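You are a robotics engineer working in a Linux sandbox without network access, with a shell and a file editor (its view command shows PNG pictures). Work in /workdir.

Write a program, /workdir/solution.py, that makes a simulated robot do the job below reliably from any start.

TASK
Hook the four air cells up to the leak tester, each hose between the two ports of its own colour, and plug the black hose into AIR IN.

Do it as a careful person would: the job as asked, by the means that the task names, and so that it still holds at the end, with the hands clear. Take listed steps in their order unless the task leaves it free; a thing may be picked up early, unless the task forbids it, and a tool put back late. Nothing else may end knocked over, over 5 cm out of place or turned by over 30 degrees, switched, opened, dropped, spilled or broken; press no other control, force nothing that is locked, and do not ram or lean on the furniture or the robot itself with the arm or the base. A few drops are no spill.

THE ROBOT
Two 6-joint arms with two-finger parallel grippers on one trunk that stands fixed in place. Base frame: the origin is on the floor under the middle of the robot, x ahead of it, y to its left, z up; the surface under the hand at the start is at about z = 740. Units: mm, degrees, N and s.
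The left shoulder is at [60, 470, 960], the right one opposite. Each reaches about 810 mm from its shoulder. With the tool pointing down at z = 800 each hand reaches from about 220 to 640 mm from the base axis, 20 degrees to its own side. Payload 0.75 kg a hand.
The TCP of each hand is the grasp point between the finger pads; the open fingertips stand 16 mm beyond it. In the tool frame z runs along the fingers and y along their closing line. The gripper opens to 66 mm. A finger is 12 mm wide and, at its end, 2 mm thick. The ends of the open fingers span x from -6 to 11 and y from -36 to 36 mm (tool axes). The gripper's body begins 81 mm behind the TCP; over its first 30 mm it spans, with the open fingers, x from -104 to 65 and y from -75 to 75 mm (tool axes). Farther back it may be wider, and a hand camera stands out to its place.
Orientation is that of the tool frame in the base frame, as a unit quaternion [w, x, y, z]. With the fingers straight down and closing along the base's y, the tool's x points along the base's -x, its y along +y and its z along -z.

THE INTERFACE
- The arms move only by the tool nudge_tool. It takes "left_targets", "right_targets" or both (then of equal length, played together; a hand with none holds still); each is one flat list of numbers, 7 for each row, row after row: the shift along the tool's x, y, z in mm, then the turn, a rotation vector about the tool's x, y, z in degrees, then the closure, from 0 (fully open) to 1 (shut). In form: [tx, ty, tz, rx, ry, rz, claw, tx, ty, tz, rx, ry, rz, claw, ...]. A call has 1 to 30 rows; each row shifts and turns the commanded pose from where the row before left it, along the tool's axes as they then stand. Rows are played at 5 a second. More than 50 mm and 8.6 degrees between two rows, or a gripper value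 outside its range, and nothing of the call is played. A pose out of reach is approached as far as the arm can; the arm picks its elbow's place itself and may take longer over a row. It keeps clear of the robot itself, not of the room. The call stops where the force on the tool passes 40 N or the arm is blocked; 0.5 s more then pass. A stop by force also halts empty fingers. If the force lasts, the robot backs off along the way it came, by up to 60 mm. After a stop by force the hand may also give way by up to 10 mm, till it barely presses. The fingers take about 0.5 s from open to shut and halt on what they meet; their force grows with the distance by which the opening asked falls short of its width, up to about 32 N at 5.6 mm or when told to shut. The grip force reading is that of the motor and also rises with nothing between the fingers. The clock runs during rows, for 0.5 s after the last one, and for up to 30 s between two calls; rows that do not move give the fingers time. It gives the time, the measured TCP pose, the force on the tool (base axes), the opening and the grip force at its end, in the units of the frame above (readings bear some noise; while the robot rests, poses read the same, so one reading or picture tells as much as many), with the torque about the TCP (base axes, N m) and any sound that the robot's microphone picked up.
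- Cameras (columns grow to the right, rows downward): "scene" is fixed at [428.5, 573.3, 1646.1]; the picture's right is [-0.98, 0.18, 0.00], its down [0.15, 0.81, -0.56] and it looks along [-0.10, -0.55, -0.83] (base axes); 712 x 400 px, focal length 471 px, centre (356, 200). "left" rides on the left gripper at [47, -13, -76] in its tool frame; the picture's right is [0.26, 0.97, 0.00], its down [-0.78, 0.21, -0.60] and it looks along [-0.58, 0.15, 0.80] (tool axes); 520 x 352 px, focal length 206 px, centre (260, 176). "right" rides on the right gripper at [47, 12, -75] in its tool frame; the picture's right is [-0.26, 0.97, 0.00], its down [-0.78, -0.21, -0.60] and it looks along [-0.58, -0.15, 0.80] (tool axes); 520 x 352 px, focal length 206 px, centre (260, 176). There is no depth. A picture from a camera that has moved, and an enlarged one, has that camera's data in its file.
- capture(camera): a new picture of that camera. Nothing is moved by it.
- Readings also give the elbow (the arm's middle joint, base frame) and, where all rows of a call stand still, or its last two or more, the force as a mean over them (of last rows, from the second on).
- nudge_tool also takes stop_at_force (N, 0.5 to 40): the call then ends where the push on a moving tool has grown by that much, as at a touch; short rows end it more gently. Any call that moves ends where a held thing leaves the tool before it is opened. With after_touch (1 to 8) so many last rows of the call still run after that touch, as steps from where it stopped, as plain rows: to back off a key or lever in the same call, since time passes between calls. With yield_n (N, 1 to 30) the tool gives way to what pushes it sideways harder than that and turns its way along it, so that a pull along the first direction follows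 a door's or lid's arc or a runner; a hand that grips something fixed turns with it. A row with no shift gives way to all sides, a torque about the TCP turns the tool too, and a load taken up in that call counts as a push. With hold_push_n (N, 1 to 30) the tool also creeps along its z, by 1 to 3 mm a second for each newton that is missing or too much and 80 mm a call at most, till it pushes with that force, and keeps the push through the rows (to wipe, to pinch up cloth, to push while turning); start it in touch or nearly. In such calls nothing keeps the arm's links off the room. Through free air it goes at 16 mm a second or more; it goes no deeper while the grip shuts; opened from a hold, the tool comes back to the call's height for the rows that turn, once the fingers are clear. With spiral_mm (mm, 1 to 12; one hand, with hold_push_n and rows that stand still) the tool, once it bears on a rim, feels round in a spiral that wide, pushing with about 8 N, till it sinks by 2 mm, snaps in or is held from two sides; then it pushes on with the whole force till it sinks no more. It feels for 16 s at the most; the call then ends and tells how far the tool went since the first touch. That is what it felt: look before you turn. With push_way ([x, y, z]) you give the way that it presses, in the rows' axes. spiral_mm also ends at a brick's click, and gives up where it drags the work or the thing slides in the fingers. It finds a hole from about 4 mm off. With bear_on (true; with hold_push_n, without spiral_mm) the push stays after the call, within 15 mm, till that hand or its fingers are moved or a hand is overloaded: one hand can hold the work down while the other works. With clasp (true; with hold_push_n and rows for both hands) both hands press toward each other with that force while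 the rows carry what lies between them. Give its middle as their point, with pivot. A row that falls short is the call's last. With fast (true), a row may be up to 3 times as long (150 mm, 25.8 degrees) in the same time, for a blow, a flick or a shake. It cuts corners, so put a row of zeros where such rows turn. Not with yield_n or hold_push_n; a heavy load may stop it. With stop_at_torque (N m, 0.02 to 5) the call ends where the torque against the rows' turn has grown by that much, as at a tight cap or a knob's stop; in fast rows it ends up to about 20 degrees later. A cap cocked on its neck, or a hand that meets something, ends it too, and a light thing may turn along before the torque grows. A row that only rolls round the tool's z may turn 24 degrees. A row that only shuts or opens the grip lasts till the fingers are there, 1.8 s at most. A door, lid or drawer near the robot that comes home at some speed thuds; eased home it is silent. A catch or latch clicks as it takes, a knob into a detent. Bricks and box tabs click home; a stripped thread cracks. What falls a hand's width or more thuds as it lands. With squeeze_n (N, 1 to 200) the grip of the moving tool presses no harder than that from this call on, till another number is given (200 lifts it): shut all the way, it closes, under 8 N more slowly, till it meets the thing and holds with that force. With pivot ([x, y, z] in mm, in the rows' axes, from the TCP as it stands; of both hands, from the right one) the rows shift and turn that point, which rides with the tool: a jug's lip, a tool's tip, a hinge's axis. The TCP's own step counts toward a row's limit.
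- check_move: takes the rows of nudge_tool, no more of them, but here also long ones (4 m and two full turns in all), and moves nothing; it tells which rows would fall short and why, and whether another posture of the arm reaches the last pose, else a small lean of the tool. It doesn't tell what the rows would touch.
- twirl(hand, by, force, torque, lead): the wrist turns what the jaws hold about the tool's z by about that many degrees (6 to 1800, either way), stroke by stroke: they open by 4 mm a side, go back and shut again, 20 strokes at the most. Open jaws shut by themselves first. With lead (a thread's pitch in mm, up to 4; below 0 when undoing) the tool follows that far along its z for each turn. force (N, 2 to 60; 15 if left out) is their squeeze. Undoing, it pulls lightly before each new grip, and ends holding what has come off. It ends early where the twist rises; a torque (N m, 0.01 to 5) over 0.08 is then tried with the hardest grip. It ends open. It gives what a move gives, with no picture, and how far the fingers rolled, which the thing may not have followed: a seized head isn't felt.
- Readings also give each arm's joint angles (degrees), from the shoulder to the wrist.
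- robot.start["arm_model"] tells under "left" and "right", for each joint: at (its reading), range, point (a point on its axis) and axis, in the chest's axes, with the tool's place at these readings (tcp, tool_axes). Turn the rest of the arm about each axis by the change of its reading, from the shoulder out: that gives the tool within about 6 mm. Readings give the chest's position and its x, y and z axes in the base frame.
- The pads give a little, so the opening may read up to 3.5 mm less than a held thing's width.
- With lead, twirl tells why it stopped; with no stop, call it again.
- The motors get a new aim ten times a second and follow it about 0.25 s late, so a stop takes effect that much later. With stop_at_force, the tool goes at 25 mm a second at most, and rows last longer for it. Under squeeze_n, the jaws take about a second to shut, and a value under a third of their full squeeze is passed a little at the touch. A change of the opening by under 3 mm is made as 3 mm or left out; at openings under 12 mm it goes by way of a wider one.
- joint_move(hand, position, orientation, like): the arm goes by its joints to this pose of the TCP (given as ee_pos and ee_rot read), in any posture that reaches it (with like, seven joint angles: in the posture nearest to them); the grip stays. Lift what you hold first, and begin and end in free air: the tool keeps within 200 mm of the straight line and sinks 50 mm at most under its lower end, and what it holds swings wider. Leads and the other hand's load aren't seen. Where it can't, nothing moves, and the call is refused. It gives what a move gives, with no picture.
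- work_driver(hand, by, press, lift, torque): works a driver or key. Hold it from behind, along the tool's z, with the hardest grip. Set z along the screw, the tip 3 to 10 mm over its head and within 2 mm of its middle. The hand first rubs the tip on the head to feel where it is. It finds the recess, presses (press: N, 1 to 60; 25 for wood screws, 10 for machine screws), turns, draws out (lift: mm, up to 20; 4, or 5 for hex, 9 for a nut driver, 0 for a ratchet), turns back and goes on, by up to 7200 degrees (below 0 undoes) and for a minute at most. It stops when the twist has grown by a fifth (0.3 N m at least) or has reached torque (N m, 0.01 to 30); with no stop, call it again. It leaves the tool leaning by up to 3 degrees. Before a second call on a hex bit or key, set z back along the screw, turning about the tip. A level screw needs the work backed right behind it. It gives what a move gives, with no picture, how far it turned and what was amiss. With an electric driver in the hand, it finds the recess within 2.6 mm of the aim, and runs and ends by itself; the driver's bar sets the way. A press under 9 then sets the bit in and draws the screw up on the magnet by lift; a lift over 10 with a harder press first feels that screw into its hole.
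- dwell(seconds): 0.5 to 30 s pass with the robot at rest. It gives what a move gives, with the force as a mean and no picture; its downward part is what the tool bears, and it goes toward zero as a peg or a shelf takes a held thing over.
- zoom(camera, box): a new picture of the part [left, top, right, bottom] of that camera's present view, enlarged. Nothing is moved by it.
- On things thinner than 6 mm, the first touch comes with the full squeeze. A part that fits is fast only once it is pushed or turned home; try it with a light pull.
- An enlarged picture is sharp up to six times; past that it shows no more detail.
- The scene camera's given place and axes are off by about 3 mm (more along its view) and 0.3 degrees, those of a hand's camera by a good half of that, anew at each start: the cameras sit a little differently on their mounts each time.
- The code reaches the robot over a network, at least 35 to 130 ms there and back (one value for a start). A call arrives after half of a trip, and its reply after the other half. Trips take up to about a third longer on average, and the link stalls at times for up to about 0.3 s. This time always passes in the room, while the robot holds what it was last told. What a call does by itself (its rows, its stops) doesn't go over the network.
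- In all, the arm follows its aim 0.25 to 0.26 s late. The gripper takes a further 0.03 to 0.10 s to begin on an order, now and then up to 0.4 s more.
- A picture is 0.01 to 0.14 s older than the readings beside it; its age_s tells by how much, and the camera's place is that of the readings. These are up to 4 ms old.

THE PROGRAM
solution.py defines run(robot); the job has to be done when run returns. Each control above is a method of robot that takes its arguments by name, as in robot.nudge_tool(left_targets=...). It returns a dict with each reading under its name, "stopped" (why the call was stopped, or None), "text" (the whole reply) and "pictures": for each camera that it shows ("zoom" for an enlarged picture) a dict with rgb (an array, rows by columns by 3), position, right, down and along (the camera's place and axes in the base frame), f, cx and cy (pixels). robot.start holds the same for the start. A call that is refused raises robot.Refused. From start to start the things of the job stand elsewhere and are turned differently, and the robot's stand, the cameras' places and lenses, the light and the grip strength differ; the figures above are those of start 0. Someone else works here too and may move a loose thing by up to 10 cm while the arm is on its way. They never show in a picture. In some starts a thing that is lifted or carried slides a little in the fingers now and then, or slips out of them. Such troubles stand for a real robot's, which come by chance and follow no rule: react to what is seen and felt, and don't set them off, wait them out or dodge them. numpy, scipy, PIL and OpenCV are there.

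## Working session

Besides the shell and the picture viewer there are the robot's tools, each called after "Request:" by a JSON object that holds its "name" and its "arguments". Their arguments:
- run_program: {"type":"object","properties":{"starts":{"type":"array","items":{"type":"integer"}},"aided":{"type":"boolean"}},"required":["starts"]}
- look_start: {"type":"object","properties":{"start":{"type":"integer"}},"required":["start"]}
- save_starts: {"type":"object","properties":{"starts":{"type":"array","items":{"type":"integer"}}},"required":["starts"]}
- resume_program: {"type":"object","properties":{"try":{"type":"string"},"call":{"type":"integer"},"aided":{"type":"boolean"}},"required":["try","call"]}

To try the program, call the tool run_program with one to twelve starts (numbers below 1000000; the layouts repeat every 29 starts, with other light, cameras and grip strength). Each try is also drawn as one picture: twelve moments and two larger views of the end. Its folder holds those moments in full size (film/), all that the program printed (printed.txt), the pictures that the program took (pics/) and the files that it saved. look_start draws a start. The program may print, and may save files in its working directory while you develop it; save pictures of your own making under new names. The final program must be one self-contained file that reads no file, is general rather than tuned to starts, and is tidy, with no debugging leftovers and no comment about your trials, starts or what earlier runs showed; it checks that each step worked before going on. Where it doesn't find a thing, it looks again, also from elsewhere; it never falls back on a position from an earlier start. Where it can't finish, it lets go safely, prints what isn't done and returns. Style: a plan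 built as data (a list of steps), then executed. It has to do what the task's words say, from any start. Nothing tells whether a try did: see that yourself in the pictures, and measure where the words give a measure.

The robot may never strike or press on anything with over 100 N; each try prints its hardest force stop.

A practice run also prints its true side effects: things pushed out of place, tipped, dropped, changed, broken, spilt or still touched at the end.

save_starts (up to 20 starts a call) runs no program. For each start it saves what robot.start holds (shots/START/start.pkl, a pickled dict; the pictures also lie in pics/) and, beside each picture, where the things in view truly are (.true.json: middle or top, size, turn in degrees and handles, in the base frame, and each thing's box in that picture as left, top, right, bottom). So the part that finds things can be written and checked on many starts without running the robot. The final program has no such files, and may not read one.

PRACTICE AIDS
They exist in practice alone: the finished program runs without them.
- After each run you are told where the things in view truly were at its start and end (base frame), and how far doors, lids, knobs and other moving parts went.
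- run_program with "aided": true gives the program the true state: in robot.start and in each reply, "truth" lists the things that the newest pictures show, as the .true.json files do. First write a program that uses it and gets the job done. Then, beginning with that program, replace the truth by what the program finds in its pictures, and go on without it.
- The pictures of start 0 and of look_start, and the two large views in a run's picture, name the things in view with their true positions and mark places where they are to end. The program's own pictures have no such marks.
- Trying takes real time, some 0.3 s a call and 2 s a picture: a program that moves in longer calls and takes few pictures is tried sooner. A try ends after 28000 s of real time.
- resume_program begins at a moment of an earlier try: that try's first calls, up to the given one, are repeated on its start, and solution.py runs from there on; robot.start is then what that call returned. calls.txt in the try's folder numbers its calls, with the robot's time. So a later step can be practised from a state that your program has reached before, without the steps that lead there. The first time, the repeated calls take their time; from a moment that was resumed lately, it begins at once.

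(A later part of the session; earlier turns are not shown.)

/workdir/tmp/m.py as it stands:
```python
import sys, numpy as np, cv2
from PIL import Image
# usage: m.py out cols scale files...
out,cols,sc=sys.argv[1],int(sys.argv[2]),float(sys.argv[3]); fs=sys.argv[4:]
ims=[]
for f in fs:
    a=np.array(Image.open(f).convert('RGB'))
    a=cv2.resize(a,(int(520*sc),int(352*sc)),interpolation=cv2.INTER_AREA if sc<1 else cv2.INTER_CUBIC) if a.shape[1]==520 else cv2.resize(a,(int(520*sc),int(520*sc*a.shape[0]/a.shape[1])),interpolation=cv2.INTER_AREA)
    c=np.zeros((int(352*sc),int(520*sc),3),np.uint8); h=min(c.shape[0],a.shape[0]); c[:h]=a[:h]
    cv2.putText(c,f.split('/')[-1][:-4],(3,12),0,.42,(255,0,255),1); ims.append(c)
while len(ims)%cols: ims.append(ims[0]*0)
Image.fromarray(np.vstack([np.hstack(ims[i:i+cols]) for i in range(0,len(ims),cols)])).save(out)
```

Request:
{"name": "run_program", "arguments": {"starts": [8,14,0]}}

```text
start 8: the program ran to its end; ended at 509 s after 406 calls; force stops 2, the hardest at 56 N; side effects: none; picture: runs/014_start8/film.png
truly, at the start (base frame, mm): green hose middle [290.0, -98.0, 743.0]; green hose plug middle [280.0, 220.0, 748.0], turned 4.0 degrees; green hose plug middle [296.0, -417.0, 748.0], turned -2.0 degrees; red hose middle [329.0, -19.0, 743.0]; red hose plug middle [302.0, 299.0, 748.0], turned 18.0 degrees; red hose plug middle [352.0, -336.0, 748.0], turned -4.0 degrees; blue hose middle [416.0, -159.0, 744.0]; blue hose plug middle [392.0, 156.0, 748.0], turned -1.0 degrees; blue hose plug middle [458.0, -472.0, 748.0], turned 2.0 degrees; yellow hose middle [436.0, -70.0, 743.0]; yellow hose plug middle [461.0, 248.0, 748.0], turned -3.0 degrees; yellow hose plug middle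 [406.0, -387.0, 748.0], turned -1.0 degrees; black hose middle [395.0, 359.0, 746.0]; black hose plug middle [476.0, 307.0, 748.0], turned 48.0 degrees
truly, at the end (base frame, mm): green hose middle [377.0, -116.0, 761.0]; green hose plug middle [503.0, 97.0, 785.0], turned -83.0 degrees; green hose plug middle [503.0, -331.0, 785.0], turned -89.0 degrees; red hose middle [372.0, 1.0, 759.0]; red hose plug middle [503.0, 213.0, 785.0], turned 89.0 degrees; red hose plug middle [503.0, -163.0, 785.0], turned -79.0 degrees; blue hose middle [368.0, -60.0, 759.0]; blue hose plug middle [503.0, 39.0, 785.0], turned -90.0 degrees; blue hose plug middle [503.0, -247.0, 785.0], turned -83.0 degrees; yellow hose middle [365.0, -10.0, 761.0]; yellow hose plug middle [502.0, 155.0, 785.0], turned 85.0 degrees; yellow hose plug middle [503.0, -79.0, 785.0], turned 89.0 degrees; black hose middle [411.0, 327.0, 755.0]; black hose plug middle [502.0, 271.0, 785.0], turned 91.0 degrees
setback: the blue hose's plug for the tester is not where it was seen
setback: the right arm was held up
setback: the left arm was held up
time 508.8

start 14: the program ran to its end; ended at 561 s after 398 calls; force stops 5, the hardest at 40 N; side effects: none; picture: runs/014_start14/film.png
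truly, at the start (base frame, mm): green hose middle [441.0, -164.0, 743.0]; green hose plug middle [466.0, 153.0, 748.0], turned -1.0 degrees; green hose plug middle [413.0, -482.0, 748.0], turned -9.0 degrees; red hose middle [366.0, -33.0, 743.0]; red hose plug middle [339.0, 284.0, 748.0], turned 18.0 degrees; red hose plug middle [390.0, -351.0, 748.0], turned -4.0 degrees; blue hose middle [475.0, -70.0, 746.0]; blue hose plug middle [529.0, 234.0, 748.0], turned -177.0 degrees; blue hose plug middle [450.0, -378.0, 748.0], turned 178.0 degrees; yellow hose middle [479.0, -97.0, 743.0]; yellow hose plug middle [493.0, 219.0, 748.0], turned -13.0 degrees; yellow hose plug middle [478.0, -415.0, 748.0], turned -6.0 degrees; black hose middle [444.0, 358.0, 746.0]; black hose plug middle [522.0, 305.0, 748.0], turned 43.0 degrees
truly, at the end (base frame, mm): green hose middle [427.0, -119.0, 757.0]; green hose plug middle [552.0, 97.0, 785.0], turned 85.0 degrees; green hose plug middle [553.0, -331.0, 785.0], turned -89.0 degrees; red hose middle [414.0, 20.0, 759.0]; red hose plug middle [553.0, 213.0, 785.0], turned 86.0 degrees; red hose plug middle [553.0, -163.0, 785.0], turned -88.0 degrees; blue hose middle [401.0, -117.0, 757.0]; blue hose plug middle [553.0, 39.0, 785.0], turned -88.0 degrees; blue hose plug middle [552.0, -247.0, 785.0], turned -88.0 degrees; yellow hose middle [400.0, 59.0, 757.0]; yellow hose plug middle [553.0, 155.0, 785.0], turned 83.0 degrees; yellow hose plug middle [553.0, -79.0, 785.0], turned -82.0 degrees; black hose middle [444.0, 358.0, 746.0]; black hose plug middle [522.0, 305.0, 748.0], turned 43.0 degrees
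setback: the left arm was held up
setback: the black hose's plug for the tester is out of reach
setback: the black hose's plug for the tester is out of reach
setback: the black hose's plug for the tester is out of reach
setback: the black hose's plug for the tester cannot be gripped where it lies
setback: the black hose's plug for the tester is out of reach
setback: the black hose's plug for the tester cannot be gripped where it lies
Not done: the black hose's plug for the tester is out of reach
Not done: the black hose's plug for the tester cannot be gripped where it lies
time 561.4

start 0: the program ran to its end; ended at 784 s after 583 calls; force stops 7, the hardest at 41 N; side effects: none; picture: runs/014_start0/film.png
truly, at the start (base frame, mm): green hose middle [238.0, -223.0, 743.0]; green hose plug middle [226.0, 95.0, 748.0], turned 5.0 degrees; green hose plug middle [246.0, -542.0, 748.0], turned -2.0 degrees; red hose middle [301.0, -154.0, 743.0]; red hose plug middle [306.0, 165.0, 748.0], turned 12.0 degrees; red hose plug middle [292.0, -472.0, 748.0], turned -10.0 degrees; blue hose middle [449.0, -280.0, 743.0]; blue hose plug middle [433.0, 38.0, 748.0], turned 4.0 degrees; blue hose plug middle [459.0, -599.0, 748.0], turned 1.0 degrees; yellow hose middle [379.0, -149.0, 743.0]; yellow hose plug middle [362.0, 169.0, 748.0], turned 6.0 degrees; yellow hose plug middle [392.0, -468.0, 748.0], turned -1.0 degrees; black hose middle [332.0, 302.0, 746.0]; black hose plug middle [390.0, 267.0, 748.0], turned 64.0 degrees
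truly, at the end (base frame, mm): green hose middle [327.0, -202.0, 764.0]; green hose plug middle [453.0, -3.0, 785.0], turned -90.0 degrees; green hose plug middle [452.0, -431.0, 785.0], turned 89.0 degrees; red hose middle [328.0, -98.0, 758.0]; red hose plug middle [453.0, 113.0, 785.0], turned 89.0 degrees; red hose plug middle [453.0, -263.0, 785.0], turned -85.0 degrees; blue hose middle [301.0, -186.0, 758.0]; blue hose plug middle [449.0, -62.0, 785.0], turned -88.0 degrees; blue hose plug middle [453.0, -347.0, 785.0], turned -90.0 degrees; yellow hose middle [320.0, -53.0, 756.0]; yellow hose plug middle [453.0, 55.0, 785.0], turned -75.0 degrees; yellow hose plug middle [452.0, -179.0, 785.0], turned -89.0 degrees; black hose middle [361.0, 227.0, 758.0]; black hose plug middle [452.0, 171.0, 785.0], turned 122.0 degrees
setback: the blue hose's plug for the tester sits badly in the fingers
setback: the green hose's plug for the tester sits badly in the fingers
setback: the blue hose's plug for the tester sits badly in the fingers
setback: the green hose's plug for the tester sits badly in the fingers
setback: the left arm was held up
setback: the black hose's plug for the tester sits badly in the fingers
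setback: the blue hose's plug for the tester does not go home
setback: the blue hose's plug for the tester does not go home
setback: the blue hose's plug for the tester does not go home
Not done: the left arm was held up
Not done: the blue hose's plug for the tester does not go home
time 783.5
```

View /workdir/runs/014_start8/film.png

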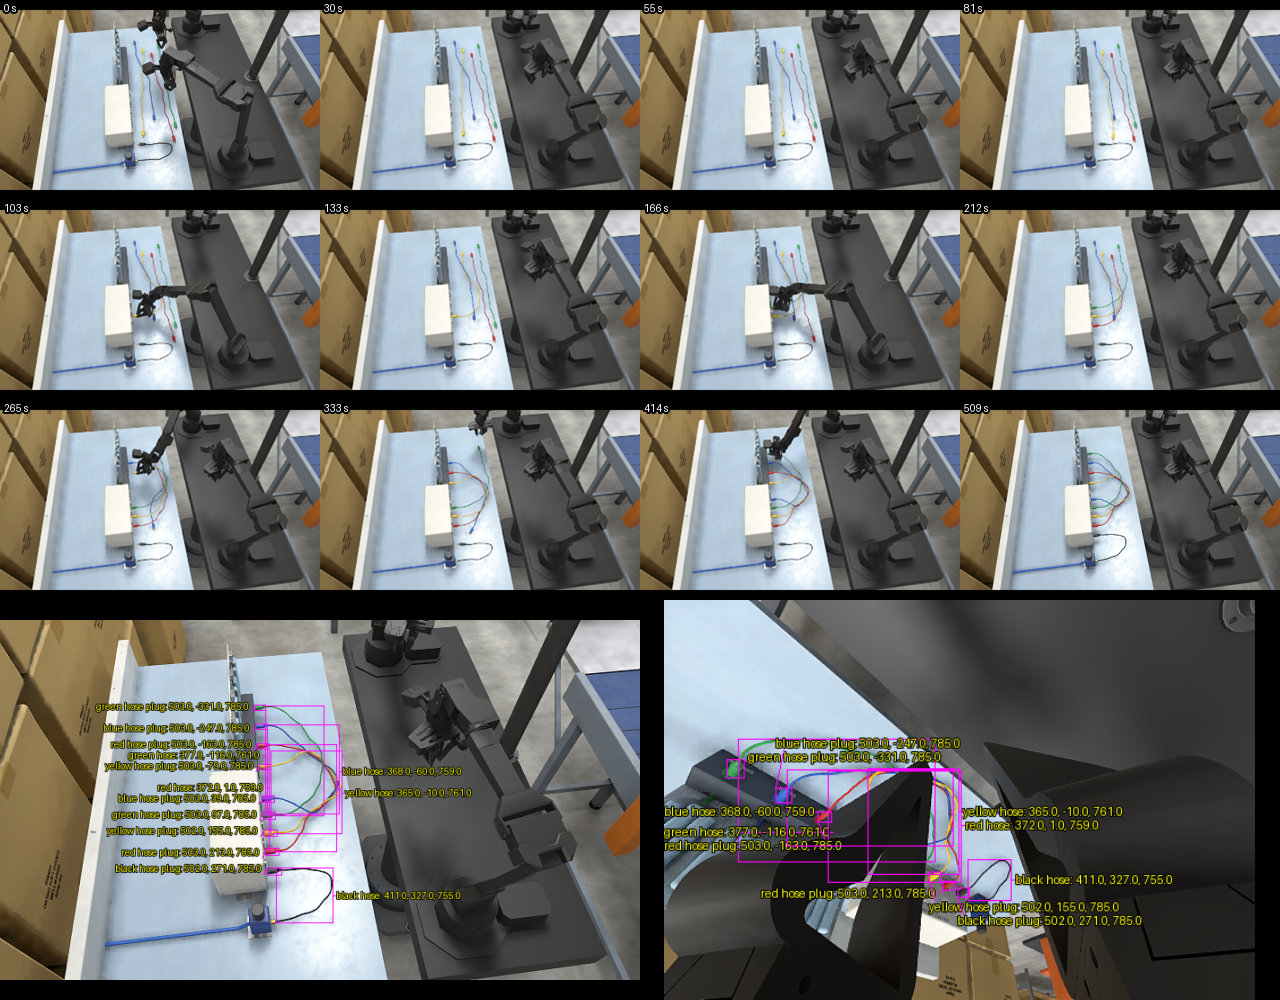

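```bash
cd /workdir; grep -v -e '^align' -e '^push' -e '  pic' runs/014_start8/dbg.txt | cut -c1-170
```

```text
===== survey the tester 0 t 0.00
cal left 4 [-0.    0.13  0.11  1.7   0.9  -2.16] [-0.   -0.1   0.06] [508.59 150.31 785.01] 0.28
cal left 4 [ 0.    0.05 -0.1   2.11  0.72 -3.24] [0.19 0.24 0.12] [506.76 147.15 784.99] -0.78
cal left 3 [-0.    0.   -0.05  2.13  0.66 -3.38] [0.55 0.41 0.95] [507.64 147.47 784.99] -0.94
cal left 0 [-0.    0.   -0.05  2.13  0.66 -3.38] [0.55 0.41 0.95] [507.64 147.47 784.99] -0.94
cal left 0 [-0.    0.   -0.05  2.13  0.66 -3.38] [0.55 0.41 0.95] [507.64 147.47 784.99] -0.94
cal left 3 [-0.    0.    0.12  2.08  0.44 -3.09] [0.11 1.08 1.64] [508.56 146.95 784.95] -0.68
===== survey the rack 0 t 24.60
cal right 4 [ 0.    0.08  0.07  2.16 -0.46 -0.07] [-0.   -0.1   0.06] [ 515.68 -219.1   785.01] -2.67
cal right 4 [ 0.   -0.05  0.27  1.57 -2.77 -2.53] [-0.13 -0.18  0.55] [ 517.92 -199.07  785.  ] 1.01
cal right 1 [-0.   -0.01  0.04  1.76 -2.44 -2.53] [-0.23 -0.69  1.35] [ 518.05 -200.27  785.01] 0.65
cal right 4 [-0.   -0.07  0.17  1.69 -2.34 -2.45] [ 0.41 -1.3   1.55] [ 518.74 -200.58  784.9 ] 0.83
cal right 2 [-0.   -0.21  0.23  1.59 -2.47 -2.22] [-0.32 -3.51  0.57] [ 518.26 -201.35  784.58] 0.57
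cal right 4 [-0.   -0.14  0.39  1.53 -2.7  -2.05] [-0.45 -2.58  1.29] [ 519.4  -201.62  784.23] 0.48
seek [(309.7, 299.9, 748.0, 95, 0)]
seek [(469.1, 249.0, 748.0, 85, -4)]
seek [(288.5, 221.2, 748.0, 92, -2)]
seek [(400.6, 157.5, 748.0, 88, -1)]
seek [(361.7, -330.8, 748.0, -85, 0)]
seek [(415.9, -381.8, 748.0, -89, -2)]
seek [(305.9, -410.2, 748.0, -88, 4)]
seek [(467.4, -466.3, 748.0, -85, 4)]
===== connect the yellow hose's plug for the tester 0 t 54.50
seek [(469.1, 248.9, 748.0, 85, -3)]
seek [(456.5, 239.8, 748.0, 84, 0)]
GRASP left 15 -20 0 move ease 6.48
seek [(456.5, 239.4, 747.9, 84, 1)]
above [ 0.29  0.34 -2.51]
down [-1.1  -0.74  0.23] [-16.8, 10.8, 14.8]
shut [ 1.55 -1.42 -1.29] 14.40
lifted 14.40
lay [407.89 260.02 747.95] 75.00
seek [(418.5, 271.2, 748.0, 83, -3)]
seek [(406.0, 262.8, 748.0, 82, -1)]
GRASP left 40 0 0.00 direct ease 17.31
seek [(405.9, 262.8, 748.0, 82, 1)]
above [-1.97  0.42 -1.25]
down [ 1.19 -0.66  1.58] [-14.6, 12.6, 14.2]
shut [ 0.58 -1.14  1.48] 14.50
lifted 14.40
held 0.97 1 [ 1.51 -1.46 12.18] was [ 0.25  0.   12.4 ] yaw 0.34 tilt 39.50 gap 14.40
port [ 1.48  0.33 -0.83] roll 12
seat yellow 0.74 [-1.61  0.31  0.2 ] [ 0.86  0.07 -0.61]
===== connect the blue hose's plug for the tester 0 t 114.80
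seek [(400.5, 157.3, 748.0, 85, 0)]
seek [(386.4, 149.0, 748.0, 84, 0)]
GRASP left 40 0 0.00 direct ease 10.68
seek []
SETBACK the blue hose's plug for the tester is not where it was seen
===== connect the green hose's plug for the tester 0 t 132.80
seek [(288.4, 221.3, 748.0, 92, -2)]
seek [(274.7, 214.4, 747.1, 91, 0)]
GRASP left 40 0 0.00 direct ease 12.88
seek [(274.8, 214.7, 747.8, 91, 1)]
above [-1.21  0.28 -1.89]
down [ 1.55 -1.36  2.06] [-7.4, 10.9, 15.9]
shut [ 0.35 -1.78  1.89] 14.40
lifted 14.40
held 1.00 1 [ 1.13 -1.45 12.71] was [-0.16  0.   13.41] yaw 0.04 tilt 39.57 gap 14.40
port [ 1.37  0.16 -0.54] roll 0
seat green 0.71 [-0.34  0.1   0.12] [ 1.29  0.52 -1.03]
===== connect the red hose's plug for the tester 0 t 168.70
seek [(309.7, 300.0, 748.0, 95, -1)]
seek [(297.3, 293.0, 747.3, 94, 0)]
GRASP left 40 0 0.00 direct ease 14.72
seek [(297.3, 292.9, 747.9, 94, 1)]
above [-0.75  0.15 -2.05]
down [ 0.13 -0.65  1.83] [-7.8, 8.2, 15.4]
shut [-2.38 -1.31  1.77] 14.50
lifted 14.50
held 0.97 1 [ 1.97 -1.44 11.95] was [ 0.36 -0.   12.85] yaw 0.36 tilt 39.20 gap 14.40
port [ 1.41  0.43 -0.95] roll 12
seat red 0.66 [-0.49  0.11  0.47] [ 1.51  0.39 -1.52]
===== connect the blue hose's plug for the rack 0 t 207.20
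seek [(467.7, -467.0, 748.0, -85, 3)]
seek [(463.4, -463.8, 748.1, -86, 3)]
GRASP right 40 0 0.00 direct ease 11.49
seek [(464.2, -468.4, 746.2, -86, 2)]
above [-0.9  -0.69 -2.41]
down [1.14 0.75 1.38] [-14.7, -2.5, 12.3]
shut [0.63 0.43 1.35] 14.60
lifted 14.60
held 0.87 1 [ 2.36 -1.4  12.57] was [ 0.66 -0.   14.18] yaw -0.85 tilt 39.60 gap 14.60
port [ 0.07  0.01 -0.5 ] roll -12
seat blue 0.63 [-0.41 -0.16  0.11] [-0.27 -0.24 -0.74]
===== connect the yellow hose's plug for the rack 0 t 245.00
seek [(420.7, -355.6, 748.0, -83, -2)]
seek [(415.8, -355.2, 747.7, -83, -1)]
GRASP right 40 0 0.00 direct ease 17.31
seek [(416.3, -355.3, 746.6, -83, 1)]
above [-0.59  1.16 -1.56]
down [1.73 0.33 1.48] [-12.3, -6.5, 13.2]
shut [0.16 0.21 1.35] 14.60
lifted 14.60
held 0.96 1 [ 2.4  -1.24 12.04] was [ 0.73 -0.   13.57] yaw -0.31 tilt 38.47 gap 14.60
port [-0.42  0.48  0.2 ] roll 0
seat yellow 0.68 [-0.31 -0.24  0.09] [-0.9  -0.47 -0.15]
===== connect the red hose's plug for the rack 0 t 283.60
seek [(355.9, -295.8, 748.0, -77, 0)]
seek [(350.2, -297.5, 746.9, -77, 1)]
GRASP right 40 0 0.00 direct ease 17.31
seek [(350.4, -296.6, 746.6, -77, 1)]
above [ 0.09  1.41 -1.09]
down [2.35 1.16 2.07] [-3.0, 2.2, 17.1]
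shut [-2.18  0.31  1.64] 14.60
lifted 14.60
held 0.98 1 [ 0.99 -1.41 12.51] was [ 0.52  0.   14.24] yaw -0.27 tilt 39.11 gap 14.60
port [-0.52  0.19 -0.08] roll -12
seat red 0.66 [-0.43 -0.25  0.16] [-0.71  0.2  -0.21]
===== connect the green hose's plug for the rack 0 t 322.30
seek [(304.6, -393.3, 748.0, -82, 5)]
seek [(299.6, -396.5, 746.3, -83, 0)]
GRASP right 40 0 0.00 direct ease 17.31
seek [(300.1, -396.8, 745.9, -83, 2)]
above [-0.33  1.11 -1.95]
down [3.06 1.78 1.72] [-12.9, -5.7, 25.7]
STOP stopped in row 1 (right hand): the force on the tool passed its limit at 46 N (the readings are from after the stop); the commanded pose is now the measured one []
SETBACK the right arm was held up
===== connect the blue hose's plug for the tester 1 t 348.70
seek [(425.0, 240.1, 748.0, 61, -1)]
seek [(412.3, 231.6, 747.2, 60, 1)]
GRASP left 40 0 0.00 direct ease 17.31
seek [(413.3, 233.4, 746.1, 60, 3)]
above [-0.94 -1.16 -1.11]
down [ 0.93 -0.44  1.74] [-8.1, 10.1, 11.0]
shut [ 0.52 -0.54  1.64] 14.50
lifted 14.50
held 0.82 1 [ 2.59 -1.42 11.28] was [ 0.99  0.   14.48] yaw 0.05 tilt 39.92 gap 14.50
port [ 1.24 -0.18 -0.56] roll -12
seat blue 0.67 [-0.62 -0.23 -0.06] [ 1.46  0.16 -1.19]
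===== connect the green hose's plug for the rack 1 t 380.60
seek [(308.5, -392.2, 748.0, -80, 3)]
seek [(303.6, -395.1, 746.7, -81, 0)]
GRASP right 34 0 0.00 direct ease 27.07
seek [(303.7, -395.4, 745.9, -81, 2)]
above [-0.37  0.17 -1.28]
down [0.96 0.18 1.29] [-9.2, 0.3, 21.4]
shut [-1.81 -0.12  1.19] 14.60
lifted 14.60
held 0.87 1 [ 2.16 -1.42 12.16] was [ 0.57  0.   13.95] yaw 0.12 tilt 33.32 gap 14.60
port [-0.14 -0.01 -0.27] roll -24
seat green 0.65 [-1.26 -0.25  0.11] [-0.26 -0.43 -0.37]
===== connect the black hose's plug for the tester 0 t 420.40
seek [(482.2, 310.1, 748.0, -8, 0)]
seek [(471.6, 299.7, 743.0, -8, 0)]
GRASP left 40 0 0.00 direct ease 6.33
seek [(473.0, 299.8, 745.9, -8, 3)]
above [ 2.87  0.09 -1.71]
down [-1.96  0.26  1.44] [-15.9, 5.6, 22.4]
STOP stopped in row 1 (left hand): the force on the tool passed its limit at 56 N (the readings are from after the stop); the commanded pose is now the measured one []
SETBACK the left arm was held up
===== connect the black hose's plug for the tester 1 t 451.10
seek [(483.0, 309.7, 748.0, -8, 0)]
seek [(472.4, 299.1, 743.3, -8, 2)]
GRASP left 40 10 0.00 direct ease 15.34
seek [(472.1, 299.8, 746.9, -9, 2)]
above [-6.09 -0.17 -0.59]
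down [ 4.08 -1.32  1.3 ] [-3.6, -0.4, 12.3]
shut [ 4.27 -1.5   0.6 ] 14.60
lifted 14.60
held 0.79 1 [ 4.73 -1.51 11.52] was [ 4.12  0.   12.91] yaw -0.84 tilt 39.80 gap 14.60
port [ 1.39  0.62 -1.24] roll 24
seat black 0.61 [-0.74 -0.13  0.19] [ 1.17  0.36 -1.12]
===== secure the black hose's plug for the tester 0 t 480.90
seat black 0.57 [-0.66 -0.15  0.09] [ 1.51  0.3  -1.54]
===== secure the yellow hose's plug for the tester 0 t 481.90
seat yellow 0.73 [-1.45  0.16  0.11] [ 0.73  0.1  -0.12]
===== secure the blue hose's plug for the tester 0 t 483.90
seat blue 0.71 [-0.7  0.3  0.1] [ 1.61 -0.1  -0.69]
===== secure the green hose's plug for the tester 0 t 485.90
seat green 0.68 [-0.5  -0.18  0.03] [ 1.26  0.42 -1.18]
===== secure the red hose's plug for the tester 0 t 487.20
seat red 0.65 [-0.63 -0.33  0.32] [ 1.63  0.39 -1.47]
===== secure the blue hose's plug for the rack 0 t 489.20
seat blue 0.65 [-0.13  0.19  0.04] [ 0.01 -0.28 -0.46]
===== secure the yellow hose's plug for the rack 0 t 498.10
seat yellow 0.67 [-0.33 -0.25  0.18] [-0.59  0.01  0.11]
===== secure the red hose's plug for the rack 0 t 500.40
seat red 0.64 [-0.69 -0.1   0.23] [-0.43 -0.23 -0.3 ]
===== secure the green hose's plug for the rack 0 t 502.00
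seat green 0.62 [-1.03 -0.23 -0.03] [-0.31 -0.41 -0.54]
```

```bash
cd /workdir && grep -v -e '^align' -e '^push' -e '  pic' -e '^lifted' -e '^above' runs/014_start14/dbg.txt | cut -c1-130 | awk '/the black hose/{f=1} f||/STOP|SETB|=====|GRASP|seat|cal/' | head -120
```

```text
===== survey the tester 0 t 0.00
cal left 4 [-0.    0.02  0.01  1.32 -0.77  0.83] [ 0.   -0.04  0.02] [564.33 130.55 785.  ] -3.40
cal left 4 [-0.   -0.05 -0.03  1.8   0.86  2.58] [-0.   -0.02  0.05] [561.11 147.16 785.  ] -0.60
cal left 0 [-0.   -0.05 -0.03  1.8   0.86  2.58] [-0.   -0.02  0.05] [561.11 147.16 785.  ] -0.60
cal left 4 [-0.   -0.05  0.09  1.76  0.82  2.76] [ 0.42  0.49 -1.34] [559.53 148.48 785.03] -0.49
cal left 4 [ 0.    0.01 -0.01  1.73  0.88  2.88] [ 1.36  0.46 -1.33] [559.41 149.55 785.11] -0.29
cal left 3 [0.   0.03 0.01 1.8  0.88 2.79] [ 1.63  1.16 -1.07] [559.54 149.39 785.15] -0.38
===== survey the rack 0 t 26.60
cal right 4 [-0.    0.17  0.16  0.38  2.73 -5.18] [ 0.01 -0.07  0.04] [ 557.57 -219.35  785.01] -0.52
cal right 4 [-0.   -0.06  0.16  0.19  1.48 -5.89] [-0.15 -0.47 -0.13] [ 558.57 -206.76  785.02] -0.29
cal right 3 [-0.   -0.04  0.25  0.15  1.22 -5.88] [0.2  0.26 1.11] [ 560.65 -205.38  784.99] -0.14
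cal right 3 [-0.    0.11  0.15  0.14  1.06 -5.8 ] [ 0.15  0.54 -0.21] [ 560.53 -204.26  784.98] -0.13
cal right 3 [-0.    0.09  0.15  0.14  1.07 -5.79] [ 0.24  0.43 -0.24] [ 560.47 -204.15  784.96] -0.16
cal right 4 [-0.    0.06  0.21  0.15  1.02 -5.78] [ 0.45  0.2  -0.14] [ 560.52 -204.08  784.58] -0.21
===== connect the blue hose's plug for the tester 0 t 60.20
GRASP left 0 35 180 move ease 18.38
GRASP left 40 0 0.00 direct ease 17.31
seat blue 0.71 [-0.47 -0.18  0.01] [ 0.42 -0.16 -1.57]
===== connect the green hose's plug for the tester 0 t 136.90
GRASP left 34 -10 0.00 direct ease 7.49
STOP stopped in row 1 (left hand): the force on the tool passed its limit at 40 N (the readings are from after the stop); the comm
STOP stopped in row 3 (left hand): the force on the tool passed its limit at 40 N (the readings are from after the stop); the comm
STOP stopped in row 3 (left hand): the force on the tool passed its limit at 40 N (the readings are from after the stop); the comm
SETBACK the left arm was held up
STOP stopped in row 3 (left hand): the force on the tool passed its limit at 40 N (the readings are from after the stop); the comm
===== connect the yellow hose's plug for the tester 0 t 178.10
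GRASP left 40 -10 0.00 direct ease 15.34
seat yellow 0.72 [-1.69  0.13  0.06] [ 0.23 -0.23 -0.52]
===== connect the red hose's plug for the tester 0 t 209.70
GRASP left 40 0 0.00 direct ease 17.31
seat red 0.67 [-1.2   0.33 -0.04] [ 0.68 -0.13 -0.98]
===== connect the yellow hose's plug for the rack 0 t 245.50
GRASP right 40 0 0.00 direct ease 6.48
seat yellow 0.67 [-0.41 -0.06  0.25] [-0.48 -0.22  0.55]
===== connect the red hose's plug for the rack 0 t 282.70
GRASP right 40 0 0.00 direct ease 17.31
seat red 0.64 [-0.35 -0.13  0.03] [-0.36 -0.02  0.58]
===== connect the blue hose's plug for the rack 0 t 319.10
GRASP right 40 0 0.00 direct ease 17.31
seat blue 0.65 [-1.13  0.02  0.09] [ 0.08 -0.33 -0.21]
===== connect the green hose's plug for the rack 0 t 355.20
GRASP right 40 0 0.00 direct ease 17.31
seat green 0.65 [-0.66  0.04  0.06] [-0.17  0.08  0.03]
===== connect the green hose's plug for the tester 1 t 393.10
seat green 0.69 [-3.91 -0.3   0.3 ] [ 0.77 -0.18 -1.16]
seat green 0.69 [-1.26 -0.12  0.25] [ 0.43 -0.09 -1.44]
===== connect the black hose's plug for the tester 0 t 414.20
seek [(523.4, 308.2, 748.0, -4, 1)]
seek [(518.9, 299.8, 743.9, -4, 2)]
GRASP left 46 0 0.00 direct ease 6.52
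seek [(518.2, 300.9, 746.9, 175, -2)]
SETBACK the black hose's plug for the tester is out of reach
===== connect the black hose's plug for the tester 1 t 434.60
seek [(523.4, 308.2, 748.0, -3, 0)]
seek [(518.8, 300.1, 744.0, -4, 2)]
GRASP left 40 10 0.00 direct ease 15.34
seek [(517.5, 300.6, 747.6, 175, -1)]
SETBACK the black hose's plug for the tester is out of reach
===== connect the black hose's plug for the tester 2 t 448.30
seek [(523.4, 308.2, 748.0, -4, 1)]
seek [(519.1, 300.1, 743.8, -4, 2)]
GRASP left -15 20 180 move ease 4.93
seek [(515.7, 303.2, 749.5, 7, -2), (504.1, 262.3, 749.7, 20, -2)]
SETBACK the black hose's plug for the tester is out of reach
===== secure the black hose's plug for the tester 0 t 470.80
seat black 0.13 [-8.6  -0.15 -0.09] [ 1.51 -0.2  -0.59]
seek [(523.4, 308.1, 748.0, -3, 0)]
seek [(519.3, 300.0, 744.1, -4, 2)]
SETBACK the black hose's plug for the tester cannot be gripped where it lies
===== secure the blue hose's plug for the tester 0 t 488.20
seat blue 0.73 [-0.47 -0.08 -0.02] [ 0.6  -0.2  -1.71]
===== secure the green hose's plug for the tester 0 t 492.10
seat green 0.61 [-1.07 -0.06 -0.15] [ 0.8  -0.16 -1.41]
===== secure the yellow hose's plug for the tester 0 t 493.40
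seat yellow 0.71 [-1.49  0.11  0.09] [ 0.36 -0.28 -0.4 ]
===== secure the red hose's plug for the tester 0 t 494.80
seat red 0.66 [-1.3  -0.17  0.2 ] [ 1.29 -0.17 -1.03]
===== secure the yellow hose's plug for the rack 0 t 496.10
seat yellow 0.67 [-0.47 -0.02  0.27] [-0.51  0.1   0.32]
===== secure the red hose's plug for the rack 0 t 504.60
seat red 0.61 [-0.44 -0.04  0.06] [-0.15 -0.37  0.04]
===== secure the blue hose's plug for the rack 0 t 506.10
seat blue 0.67 [-1.14 -0.07 -0.03] [-0.13  0.13  0.  ]
===== secure the green hose's plug for the rack 0 t 507.70
seat green 0.61 [-0.68  0.1   0.02] [ 0.03 -0.51 -0.05]
===== secure the black hose's plug for the tester 1 t 509.20
seat black 0.13 [-1.99 -0.04 -0.12] [ 1.52 -0.41 -0.76]
seek [(523.4, 308.2, 748.0, -4, 0)]
seek [(519.1, 300.0, 743.8, -4, 2)]
GRASP left 0 20 180 move ease 4.02
seek [(514.6, 303.0, 748.9, 7, -3), (503.9, 328.2, 749.7, -11, 3), (495.6, 263.4, 748.9, 21, 2)]
SETBACK the black hose's plug for the tester is out of reach
===== secure the black hose's plug for the tester 2 t 543.80
seat black 0.14 [-8.68 -0.02 -0.07] [ 1.77 -0.43 -0.81]
seek [(523.4, 308.2, 748.0, 0, -2)]
seek [(518.7, 300.2, 744.0, -4, 3)]
SETBACK the black hose's plug for the tester cannot be gripped where it lies
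```

```bash
cd /workdir && grep -v -e '^align' -e '^push' -e '  pic' -e '^lifted' -e '^above' runs/014_start0/dbg.txt | cut -c1-130 | head -150
```

```text
===== survey the tester 0 t 0.00
cal left 4 [-0.    0.03  0.03 -0.58  1.13 -1.75] [ 0.    0.01 -0.01] [466.42  61.34 785.  ] 1.02
cal left 4 [-0.   -0.05 -0.03 -0.42  1.05 -2.11] [ 0.08  0.02 -0.07] [465.31  60.26 784.99] 0.77
cal left 4 [ 0.    0.42 -0.58 -0.21  0.77 -2.38] [0.95 1.68 0.65] [465.72  56.66 785.16] 0.66
cal left 2 [-0.    0.64 -0.96 -0.52  0.96 -2.5 ] [ 0.59  0.45 -0.17] [467.17  54.96 785.25] 0.37
cal left 0 [-0.    0.64 -0.96 -0.52  0.96 -2.5 ] [ 0.59  0.45 -0.17] [467.17  54.96 785.25] 0.37
cal left 4 [-0.    0.25 -0.48 -0.5   0.89 -3.31] [ 0.04  2.29 -0.3 ] [466.2   55.27 785.97] -0.85
===== survey the rack 0 t 24.20
cal right 4 [-0.    0.05  0.06  2.45 -1.1   1.3 ] [-0.01 -0.11  0.07] [ 460.84 -292.1   785.01] 1.26
cal right 4 [-0.    0.07  0.19  2.03 -0.47  2.29] [ 0.04 -0.54  1.1 ] [ 462.89 -298.12  785.05] 0.42
cal right 4 [-0.   -0.17  0.26  2.13 -0.78  2.06] [-0.44 -0.63  3.33] [ 464.32 -297.91  784.98] 0.50
cal right 3 [-0.   -0.2   0.3   2.14 -0.8   1.96] [-0.58 -0.2   4.12] [ 464.97 -298.05  785.09] 0.63
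cal right 4 [-0.   -0.22  0.35  2.11 -0.74  2.03] [-1.17  0.04  3.23] [ 463.83 -299.36  785.16] 0.61
cal right 1 [-0.   -0.26  0.36  2.11 -0.76  1.98] [-1.39 -0.24  3.7 ] [ 464.41 -299.27  785.13] 0.65
seek [(301.8, 159.3, 748.0, 89, 0)]
seek [(357.8, 164.0, 748.0, 93, -3)]
seek [(221.7, 88.8, 748.0, 92, -2)]
seek [(429.8, 33.3, 748.0, 92, -1)]
seek [(290.9, -477.5, 748.0, -91, 0)]
seek [(390.9, -472.8, 748.0, -88, -4)]
seek [(245.0, -547.1, 748.0, -87, 3)]
seek [(459.3, -604.1, 748.0, -87, -4)]
===== connect the blue hose's plug for the tester 0 t 57.70
seek [(429.8, 33.2, 748.0, 92, -1)]
seek [(433.8, 39.4, 748.7, 93, 3)]
GRASP left 0 35 180 move ease 14.46
seek [(433.5, 36.9, 748.7, 92, 1)]
down [-0.15 -0.   -1.09] [-9.7, 14.1, 6.8]
shut [ 2.56 -1.4  -2.89] 14.60
lay [330.62 218.49 748.97] 90.00
seek [(322.5, 215.9, 748.0, 92, -2)]
seek [(327.2, 222.2, 749.3, 92, 2)]
GRASP left 40 0 0.00 direct ease 17.31
seek [(326.2, 223.2, 748.2, 91, 4)]
down [ 0.75 -1.49  1.39] [-7.7, 9.7, 12.8]
shut [ 0.45 -1.89  1.39] 14.80
held 1.00 1 [0.48 0.12 9.9 ] was [-0.54  0.   12.57] yaw 0.56 tilt 39.25 gap 14.80
port [ 3.37  0.76 -1.09] roll -24
lay [354.68 222.82 748.97] 45.00
SETBACK the blue hose's plug for the tester sits badly in the fingers
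===== connect the green hose's plug for the tester 0 t 129.90
seek [(221.8, 88.8, 748.0, 93, -2)]
seek [(226.5, 96.5, 747.1, 92, 1)]
GRASP left 0 20 0 move ease 6.84
seek [(227.3, 95.2, 749.7, 92, -1)]
down [ 0.02  0.04 -1.69] [5.8, -3.1, 10.2]
shut [ 1.02 -1.25 -3.09] 14.60
lay [341.65 153.51 748.97] 90.00
seek [(339.0, 149.0, 748.0, 91, -1)]
seek [(343.6, 155.5, 747.8, 91, 3)]
GRASP left 40 0 0.00 direct ease 17.31
seek [(342.8, 155.2, 749.1, 91, 1)]
down [0.95 0.43 1.05] [-12.3, 20.8, 13.9]
shut [-0.05 -0.18  0.95] 14.60
held 0.94 1 [1.61 0.08 9.24] was [ 0.53 -0.    9.93] yaw -0.21 tilt 36.58 gap 14.60
port [ 2.19  1.07 -0.84] roll -12
lay [356.95 375.06 748.97] 90.00
SETBACK the green hose's plug for the tester sits badly in the fingers
===== connect the yellow hose's plug for the tester 0 t 202.30
seek [(362.9, 164.5, 748.0, 91, -2)]
seek [(367.3, 169.9, 749.8, 90, 0)]
GRASP left 40 0 0.00 direct ease 17.02
seek [(367.0, 170.0, 749.9, 90, 1)]
down [0.09 1.73 1.17] [-12.6, 14.6, 11.9]
shut [-0.31  1.53  1.17] 14.60
held 0.98 1 [2.7  0.07 7.54] was [ 1.97 -0.    8.02] yaw -0.42 tilt 39.57 gap 14.60
port [0.61 1.21 0.22] roll 0
seat yellow 0.73 [-0.58  0.11  0.28] [0.11 0.9  0.44]
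===== connect the red hose's plug for the tester 0 t 235.20
seek [(301.8, 159.4, 748.0, 89, -1)]
seek [(306.8, 166.3, 748.0, 88, 2)]
GRASP left 40 0 0.00 direct ease 17.31
seek [(305.8, 166.4, 748.5, 88, 2)]
down [1.01 0.24 1.01] [-8.2, 17.1, 10.1]
shut [-0.38 -0.37  1.01] 14.60
held 0.95 1 [1.61 0.08 8.78] was [ 0.45 -0.   10.97] yaw 0.12 tilt 37.90 gap 14.30
port [-0.23  0.89  0.43] roll 12
seat red 0.69 [-0.78  0.36  0.09] [-0.49  0.99 -0.14]
===== connect the yellow hose's plug for the rack 0 t 272.10
seek [(390.0, -459.2, 748.0, -87, -1)]
seek [(392.0, -448.7, 748.1, -86, 2)]
GRASP right 40 10 0.00 direct ease 13.03
seek [(391.9, -449.7, 747.3, -86, 2)]
down [ 1.51 -1.58  1.96] [-13.1, -2.6, 19.4]
shut [ 1.61 -1.59  1.47] 14.60
held 0.97 1 [ 3.02 -0.23 12.51] was [ 2.12 -0.   14.55] yaw -0.30 tilt 38.33 gap 14.60
port [ 0.24 -0.08 -0.3 ] roll -12
seat yellow 0.70 [-1.41 -0.31  0.03] [-0.06  0.23 -0.18]
===== connect the blue hose's plug for the rack 0 t 310.20
seek [(409.0, -379.4, 748.0, -68, 0)]
seek [(410.9, -368.8, 748.2, -68, 1)]
GRASP right 34 0 0.00 direct ease 5.59
seek [(411.1, -370.1, 747.1, -68, 2)]
down [ 0.41 -1.73  1.76] [-9.7, -2.5, 20.8]
shut [ 1.73 -0.83  1.48] 14.60
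held 0.95 1 [ 3.13 -0.36 10.44] was [ 2.14 -0.   11.85] yaw 0.37 tilt 33.95 gap 14.60
port [ 0.41 -0.37 -0.27] roll -24
seat blue 0.63 [-0.28  0.04 -0.03] [-0.02  0.03 -0.04]
===== connect the red hose's plug for the rack 0 t 347.40
seek [(292.7, -427.7, 748.0, -89, 1)]
seek [(294.6, -418.2, 747.7, -89, 1)]
GRASP right 40 0 0.00 direct ease 17.31
seek [(294.6, -419.6, 747.0, -89, 2)]
down [2.41 1.1  1.79] [-8.3, -2.4, 26.8]
shut [2.   1.07 1.69] 14.60
held 0.92 1 [ 1.53 -0.23 11.54] was [ 0.46 -0.   13.86] yaw -0.81 tilt 40.54 gap 14.60
port [ 0.15  0.09 -0.2 ] roll -12
seat red 0.68 [-0.97 -0.21  0.01] [ 0.39 -0.31  0.05]
===== connect the green hose's plug for the rack 0 t 388.70
seek [(241.9, -256.3, 748.0, -100, 5)]
seek [(243.1, -248.8, 746.0, -99, 2)]
GRASP right 40 -10 0.00 direct ease 12.89
seek [(243.8, -247.5, 748.1, -100, -1)]
down [ 0.67 -0.56  1.66] [-7.1, -12.6, 16.7]
shut [ 1.27 -0.37  0.86] 14.60
held 0.97 1 [ 0.82 -0.37 14.54] was [ 0.88 -0.   14.3 ] yaw -1.02 tilt 40.19 gap 14.80
port [ 0.1  -0.21  0.15] roll -24
seat green 0.56 [-1.05 -0.03  0.44] [-0.08 -0.3   0.26]
===== connect the blue hose's plug for the tester 1 t 430.10
seat blue 0.00 [-173.01   -0.01    0.08] [ 3.45  1.06 -1.67]
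seek [(330.8, 131.8, 748.0, 31, 1)]
seek [(336.4, 137.5, 750.7, 32, 2)]
GRASP left 40 0 0.00 direct ease 13.19
seek [(335.9, 137.5, 750.9, 33, -4)]
down [ 0.45 -0.22  1.09] [-10.3, 16.6, 14.3]
shut [0.24 0.57 1.1 ] 14.80
held 1.00 1 [2.06 0.04 8.34] was [ 1.15 -0.    7.37] yaw 0.78 tilt 38.90 gap 14.80
port [ 3.24  1.51 -1.03] roll -24
lay [305.11 117.91 748.97] 75.00
SETBACK the blue hose's plug for the tester sits badly in the fingers
===== connect the green hose's plug for the tester 1 t 471.00
seat green 0.00 [-174.99   -0.06    0.14] [ 2.16  1.02 -0.87]
seek [(360.9, 149.0, 748.0, 81, -6)]
seek [(365.8, 156.3, 750.6, 81, -3)]
GRASP left 34 0 0.00 direct ease 20.97
seek [(365.1, 157.1, 751.0, 80, -4)]
down [0.24 0.17 0.96] [-11.0, 12.8, 11.5]
shut [-0.96  0.57  0.76] 14.80
held 0.93 1 [ 2.15 -0.03  5.06] was [ 0.78 -0.    7.22] yaw 1.06 tilt 38.57 gap 14.80
port [ 2.    1.15 -0.65] roll -12
lay [341.41 137.44 748.97] 75.00
SETBACK the green hose's plug for the tester sits badly in the fingers
===== connect the blue hose's plug for the tester 2 t 509.30
seat blue 0.00 [-173.01   -0.06    0.12] [ 3.24  1.13 -1.57]
seek [(298.3, 115.8, 748.0, 67, -2)]
seek [(303.7, 122.1, 748.5, 67, 2)]
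GRASP left 40 0 0.00 direct ease 17.31
seek [(303.2, 122.3, 748.7, 66, 1)]
down [ 1.58 -1.54  1.08] [-6.8, 19.4, 10.6]
shut [ 0.77 -1.24  0.99] 14.60
```

```bash
cd /workdir && awk '/connect the blue hose.s plug for the tester 0/{f=1} f' runs/014_start0/dbg.txt | cut -c1-110 | sed -n 18,75p; echo ......; awk '/connect the green hose.s plug for the tester 0/{f=1} f' runs/014_start14/dbg.txt | cut -c1-110 | sed -n 10,62p; python3 tmp/m.py tmp/a.png 4 0.62 runs/014_start0/v00[2-7]*.jpg runs/014_start8/v00[2-7]*.jpg
```

```text
GRASP left 40 0 0.00 direct ease 17.31
  pic 28 seek
seek [(326.2, 223.2, 748.2, 91, 4)]
above [-1.57 -0.35 -0.96]
down [ 0.75 -1.49  1.39] [-7.7, 9.7, 12.8]
shut [ 0.45 -1.89  1.39] 14.80
lifted 14.60
  pic 29 held
held 1.00 1 [0.48 0.12 9.9 ] was [-0.54  0.   12.57] yaw 0.56 tilt 39.25 gap 14.80
  pic 30 port
port [ 3.37  0.76 -1.09] roll -24
align -10 [-10.04   0.    -0.39] [-9.7, 16.0, 5.9]
align -6.50 [-5.68  0.16 -0.27] [-9.0, 16.6, 7.2]
align -3.50 [-3.39 -0.33 -0.23] [-9.4, 16.7, 6.8]
push 0.00 [-2.24 -0.74 -0.24] [-9.5, 13.7, 5.0] False
push 3.50 [-2.1  -1.03 -0.58] [-15.5, 19.0, 5.6] False
push 7.00 [-2.06 -0.57 -1.85] [-2.2, -13.8, -0.5] False
push 10.50 [-2.06 -0.31 -1.96] [-16.0, 6.1, 0.5] False
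lay [354.68 222.82 748.97] 45.00
SETBACK the blue hose's plug for the tester sits badly in the fingers
===== connect the green hose's plug for the tester 0 t 129.90
  pic 31 seek
seek [(221.8, 88.8, 748.0, 93, -2)]
  pic 32 seek
seek [(226.5, 96.5, 747.1, 92, 1)]
GRASP left 0 20 0 move ease 6.84
  pic 33 seek
seek [(227.3, 95.2, 749.7, 92, -1)]
above [ 0.17  0.39 -0.15]
down [ 0.02  0.04 -1.69] [5.8, -3.1, 10.2]
shut [ 1.02 -1.25 -3.09] 14.60
lifted 14.60
lay [341.65 153.51 748.97] 90.00
  pic 34 seek
seek [(339.0, 149.0, 748.0, 91, -1)]
  pic 35 seek
seek [(343.6, 155.5, 747.8, 91, 3)]
GRASP left 40 0 0.00 direct ease 17.31
  pic 36 seek
seek [(342.8, 155.2, 749.1, 91, 1)]
above [-2.   -1.34 -1.29]
down [0.95 0.43 1.05] [-12.3, 20.8, 13.9]
shut [-0.05 -0.18  0.95] 14.60
lifted 14.60
  pic 37 held
held 0.94 1 [1.61 0.08 9.24] was [ 0.53 -0.    9.93] yaw -0.21 tilt 36.58 gap 14.60
  pic 38 port
port [ 2.19  1.07 -0.84] roll -12
align -10 [-7.7  -0.11  0.51] [-9.6, 16.1, 3.6]
align -6.50 [-6.84 -0.96  0.2 ] [-9.7, 17.0, 4.0]
align -3.50 [-3.48 -1.5   1.03] [-3.0, 4.2, -5.0]
align -3 [-2.7  -0.44  0.4 ] [3.1, -1.8, 3.4]
push 0.00 [-1.91 -0.42 -2.31] [-11.6, 17.8, 6.0] False
push 3.50 [-1.92 -1.19 -1.79] [-6.4, -1.5, -7.0] False
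push 7.00 [-1.91 -1.67 -1.27] [0.9, -18.6, -9.6] False
push 10.50 [-2.05 -0.64 -0.9 ] [-11.1, -1.5, -10.5] False
lay [356.95 375.06 748.97] 90.00
SETBACK the green hose's plug for the tester sits badly in the fingers
......
down [ 0.73 -1.29  0.38] [-14.9, 16.8, 8.5]
shut [ 1.64 -1.85  0.44] 14.70
lifted 14.50
  pic 37 held
held 0.98 1 [-1.38  0.7  13.92] was [-1.3   0.   16.55] yaw 0.63 tilt 34.14 gap 14.50
  pic 38 port
port [ 0.79  0.07 -1.15] roll 0
align -10 [-10.86  -0.18  -1.03] [-11.1, 12.0, 4.3]
align -6.50 [-6.73  0.86 -0.82] [-11.4, 11.1, 4.2]
align -3.50 [-3.65  1.06 -1.2 ] [-12.4, 11.9, 4.4]
align -3 [-2.06 -1.11  1.61] [-3.1, 4.3, -3.3]
align -3 [-2.76  1.8  -1.04] [3.5, -2.3, 4.7]
align -2.50 [-2.2   0.24 -0.1 ] [-10.4, 12.7, 2.8]
push 0.00 [-1.39 -1.14  0.14] [-17.2, 14.2, 5.2] False
push 3.50 [-1.19 -1.29 -1.17] [-9.9, 0.6, 7.3] False
push 7.00 [ 2.47 -0.12 -0.44] [-19.8, 11.6, 2.4] False
push 7.00 [ 4.65 -0.02 -0.39] [-19.1, 10.3, 3.5] False
push 7.00 [ 5.3  -0.06 -0.43] [-23.7, 15.0, 4.7] False
push 10.50 [ 5.59 -0.03 -0.43] [-26.5, 13.0, 5.0] False
push 14.00 [ 6.34 -0.05 -0.34] [-23.2, 2.7, 4.9] False
push 17.50 [ 6.53  0.19 -0.35] [-27.6, 4.6, 4.7] False
push 21.00 [ 7.56  0.42 -0.18] [-25.6, -0.5, 4.9] False
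STOP stopped in row 1 (left hand): the force on the tool passed its limit at 40 N (the readings are from after
push inf [9.85 0.2  0.56] [9.0, -9.6, 1.9] False
STOP stopped in row 3 (left hand): the force on the tool passed its limit at 40 N (the readings are from after
lay [409.8  188.3  748.15] 75.00
STOP stopped in row 3 (left hand): the force on the tool passed its limit at 40 N (the readings are from after
SETBACK the left arm was held up
STOP stopped in row 3 (left hand): the force on the tool passed its limit at 40 N (the readings are from after
===== connect the yellow hose's plug for the tester 0 t 178.10
  pic 39 seek
seek [(494.7, 220.7, 748.0, 76, 0)]
  pic 40 seek
seek [(486.7, 212.8, 748.0, 76, 0)]
GRASP left 40 -10 0.00 direct ease 15.34
  pic 41 seek
seek [(486.6, 214.6, 746.6, 76, 2)]
above [-1.31  0.29 -1.81]
down [-0.02 -0.87  0.99] [-16.4, 13.4, 11.0]
shut [ 1.4  -1.34  0.27] 14.50
lifted 14.50
  pic 42 held
held 1.00 1 [-0.44  0.7  14.13] was [-0.74  0.   16.15] yaw 0.47 tilt 39.56 gap 14.50
  pic 43 port
port [ 0.95 -0.17 -0.56] roll 0
align -10 [-9.83 -1.07 -0.54] [-9.4, 8.4, 3.4]
align -6.50 [-5.94 -0.39 -0.19] [-9.2, 8.5, 5.1]
align -3.50 [-3.09  0.13 -0.04] [-6.5, 5.6, 4.3]
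push 0.00 [-0.92 -0.23 -0.34] [-12.5, 10.1, 7.1] False
push 0.00 [-0.89 -0.19 -0.45] [-18.1, 12.0, 7.2] False
push 3.50 [1.37 0.01 0.04] [-14.2, 8.2, 4.5] False
push 3.50 [ 2.73  0.14 -0.08] [-16.8, 9.1, 7.0] False
push 7.00 [ 4.73 -0.   -0.13] [-17.6, 8.9, 5.1] False
```

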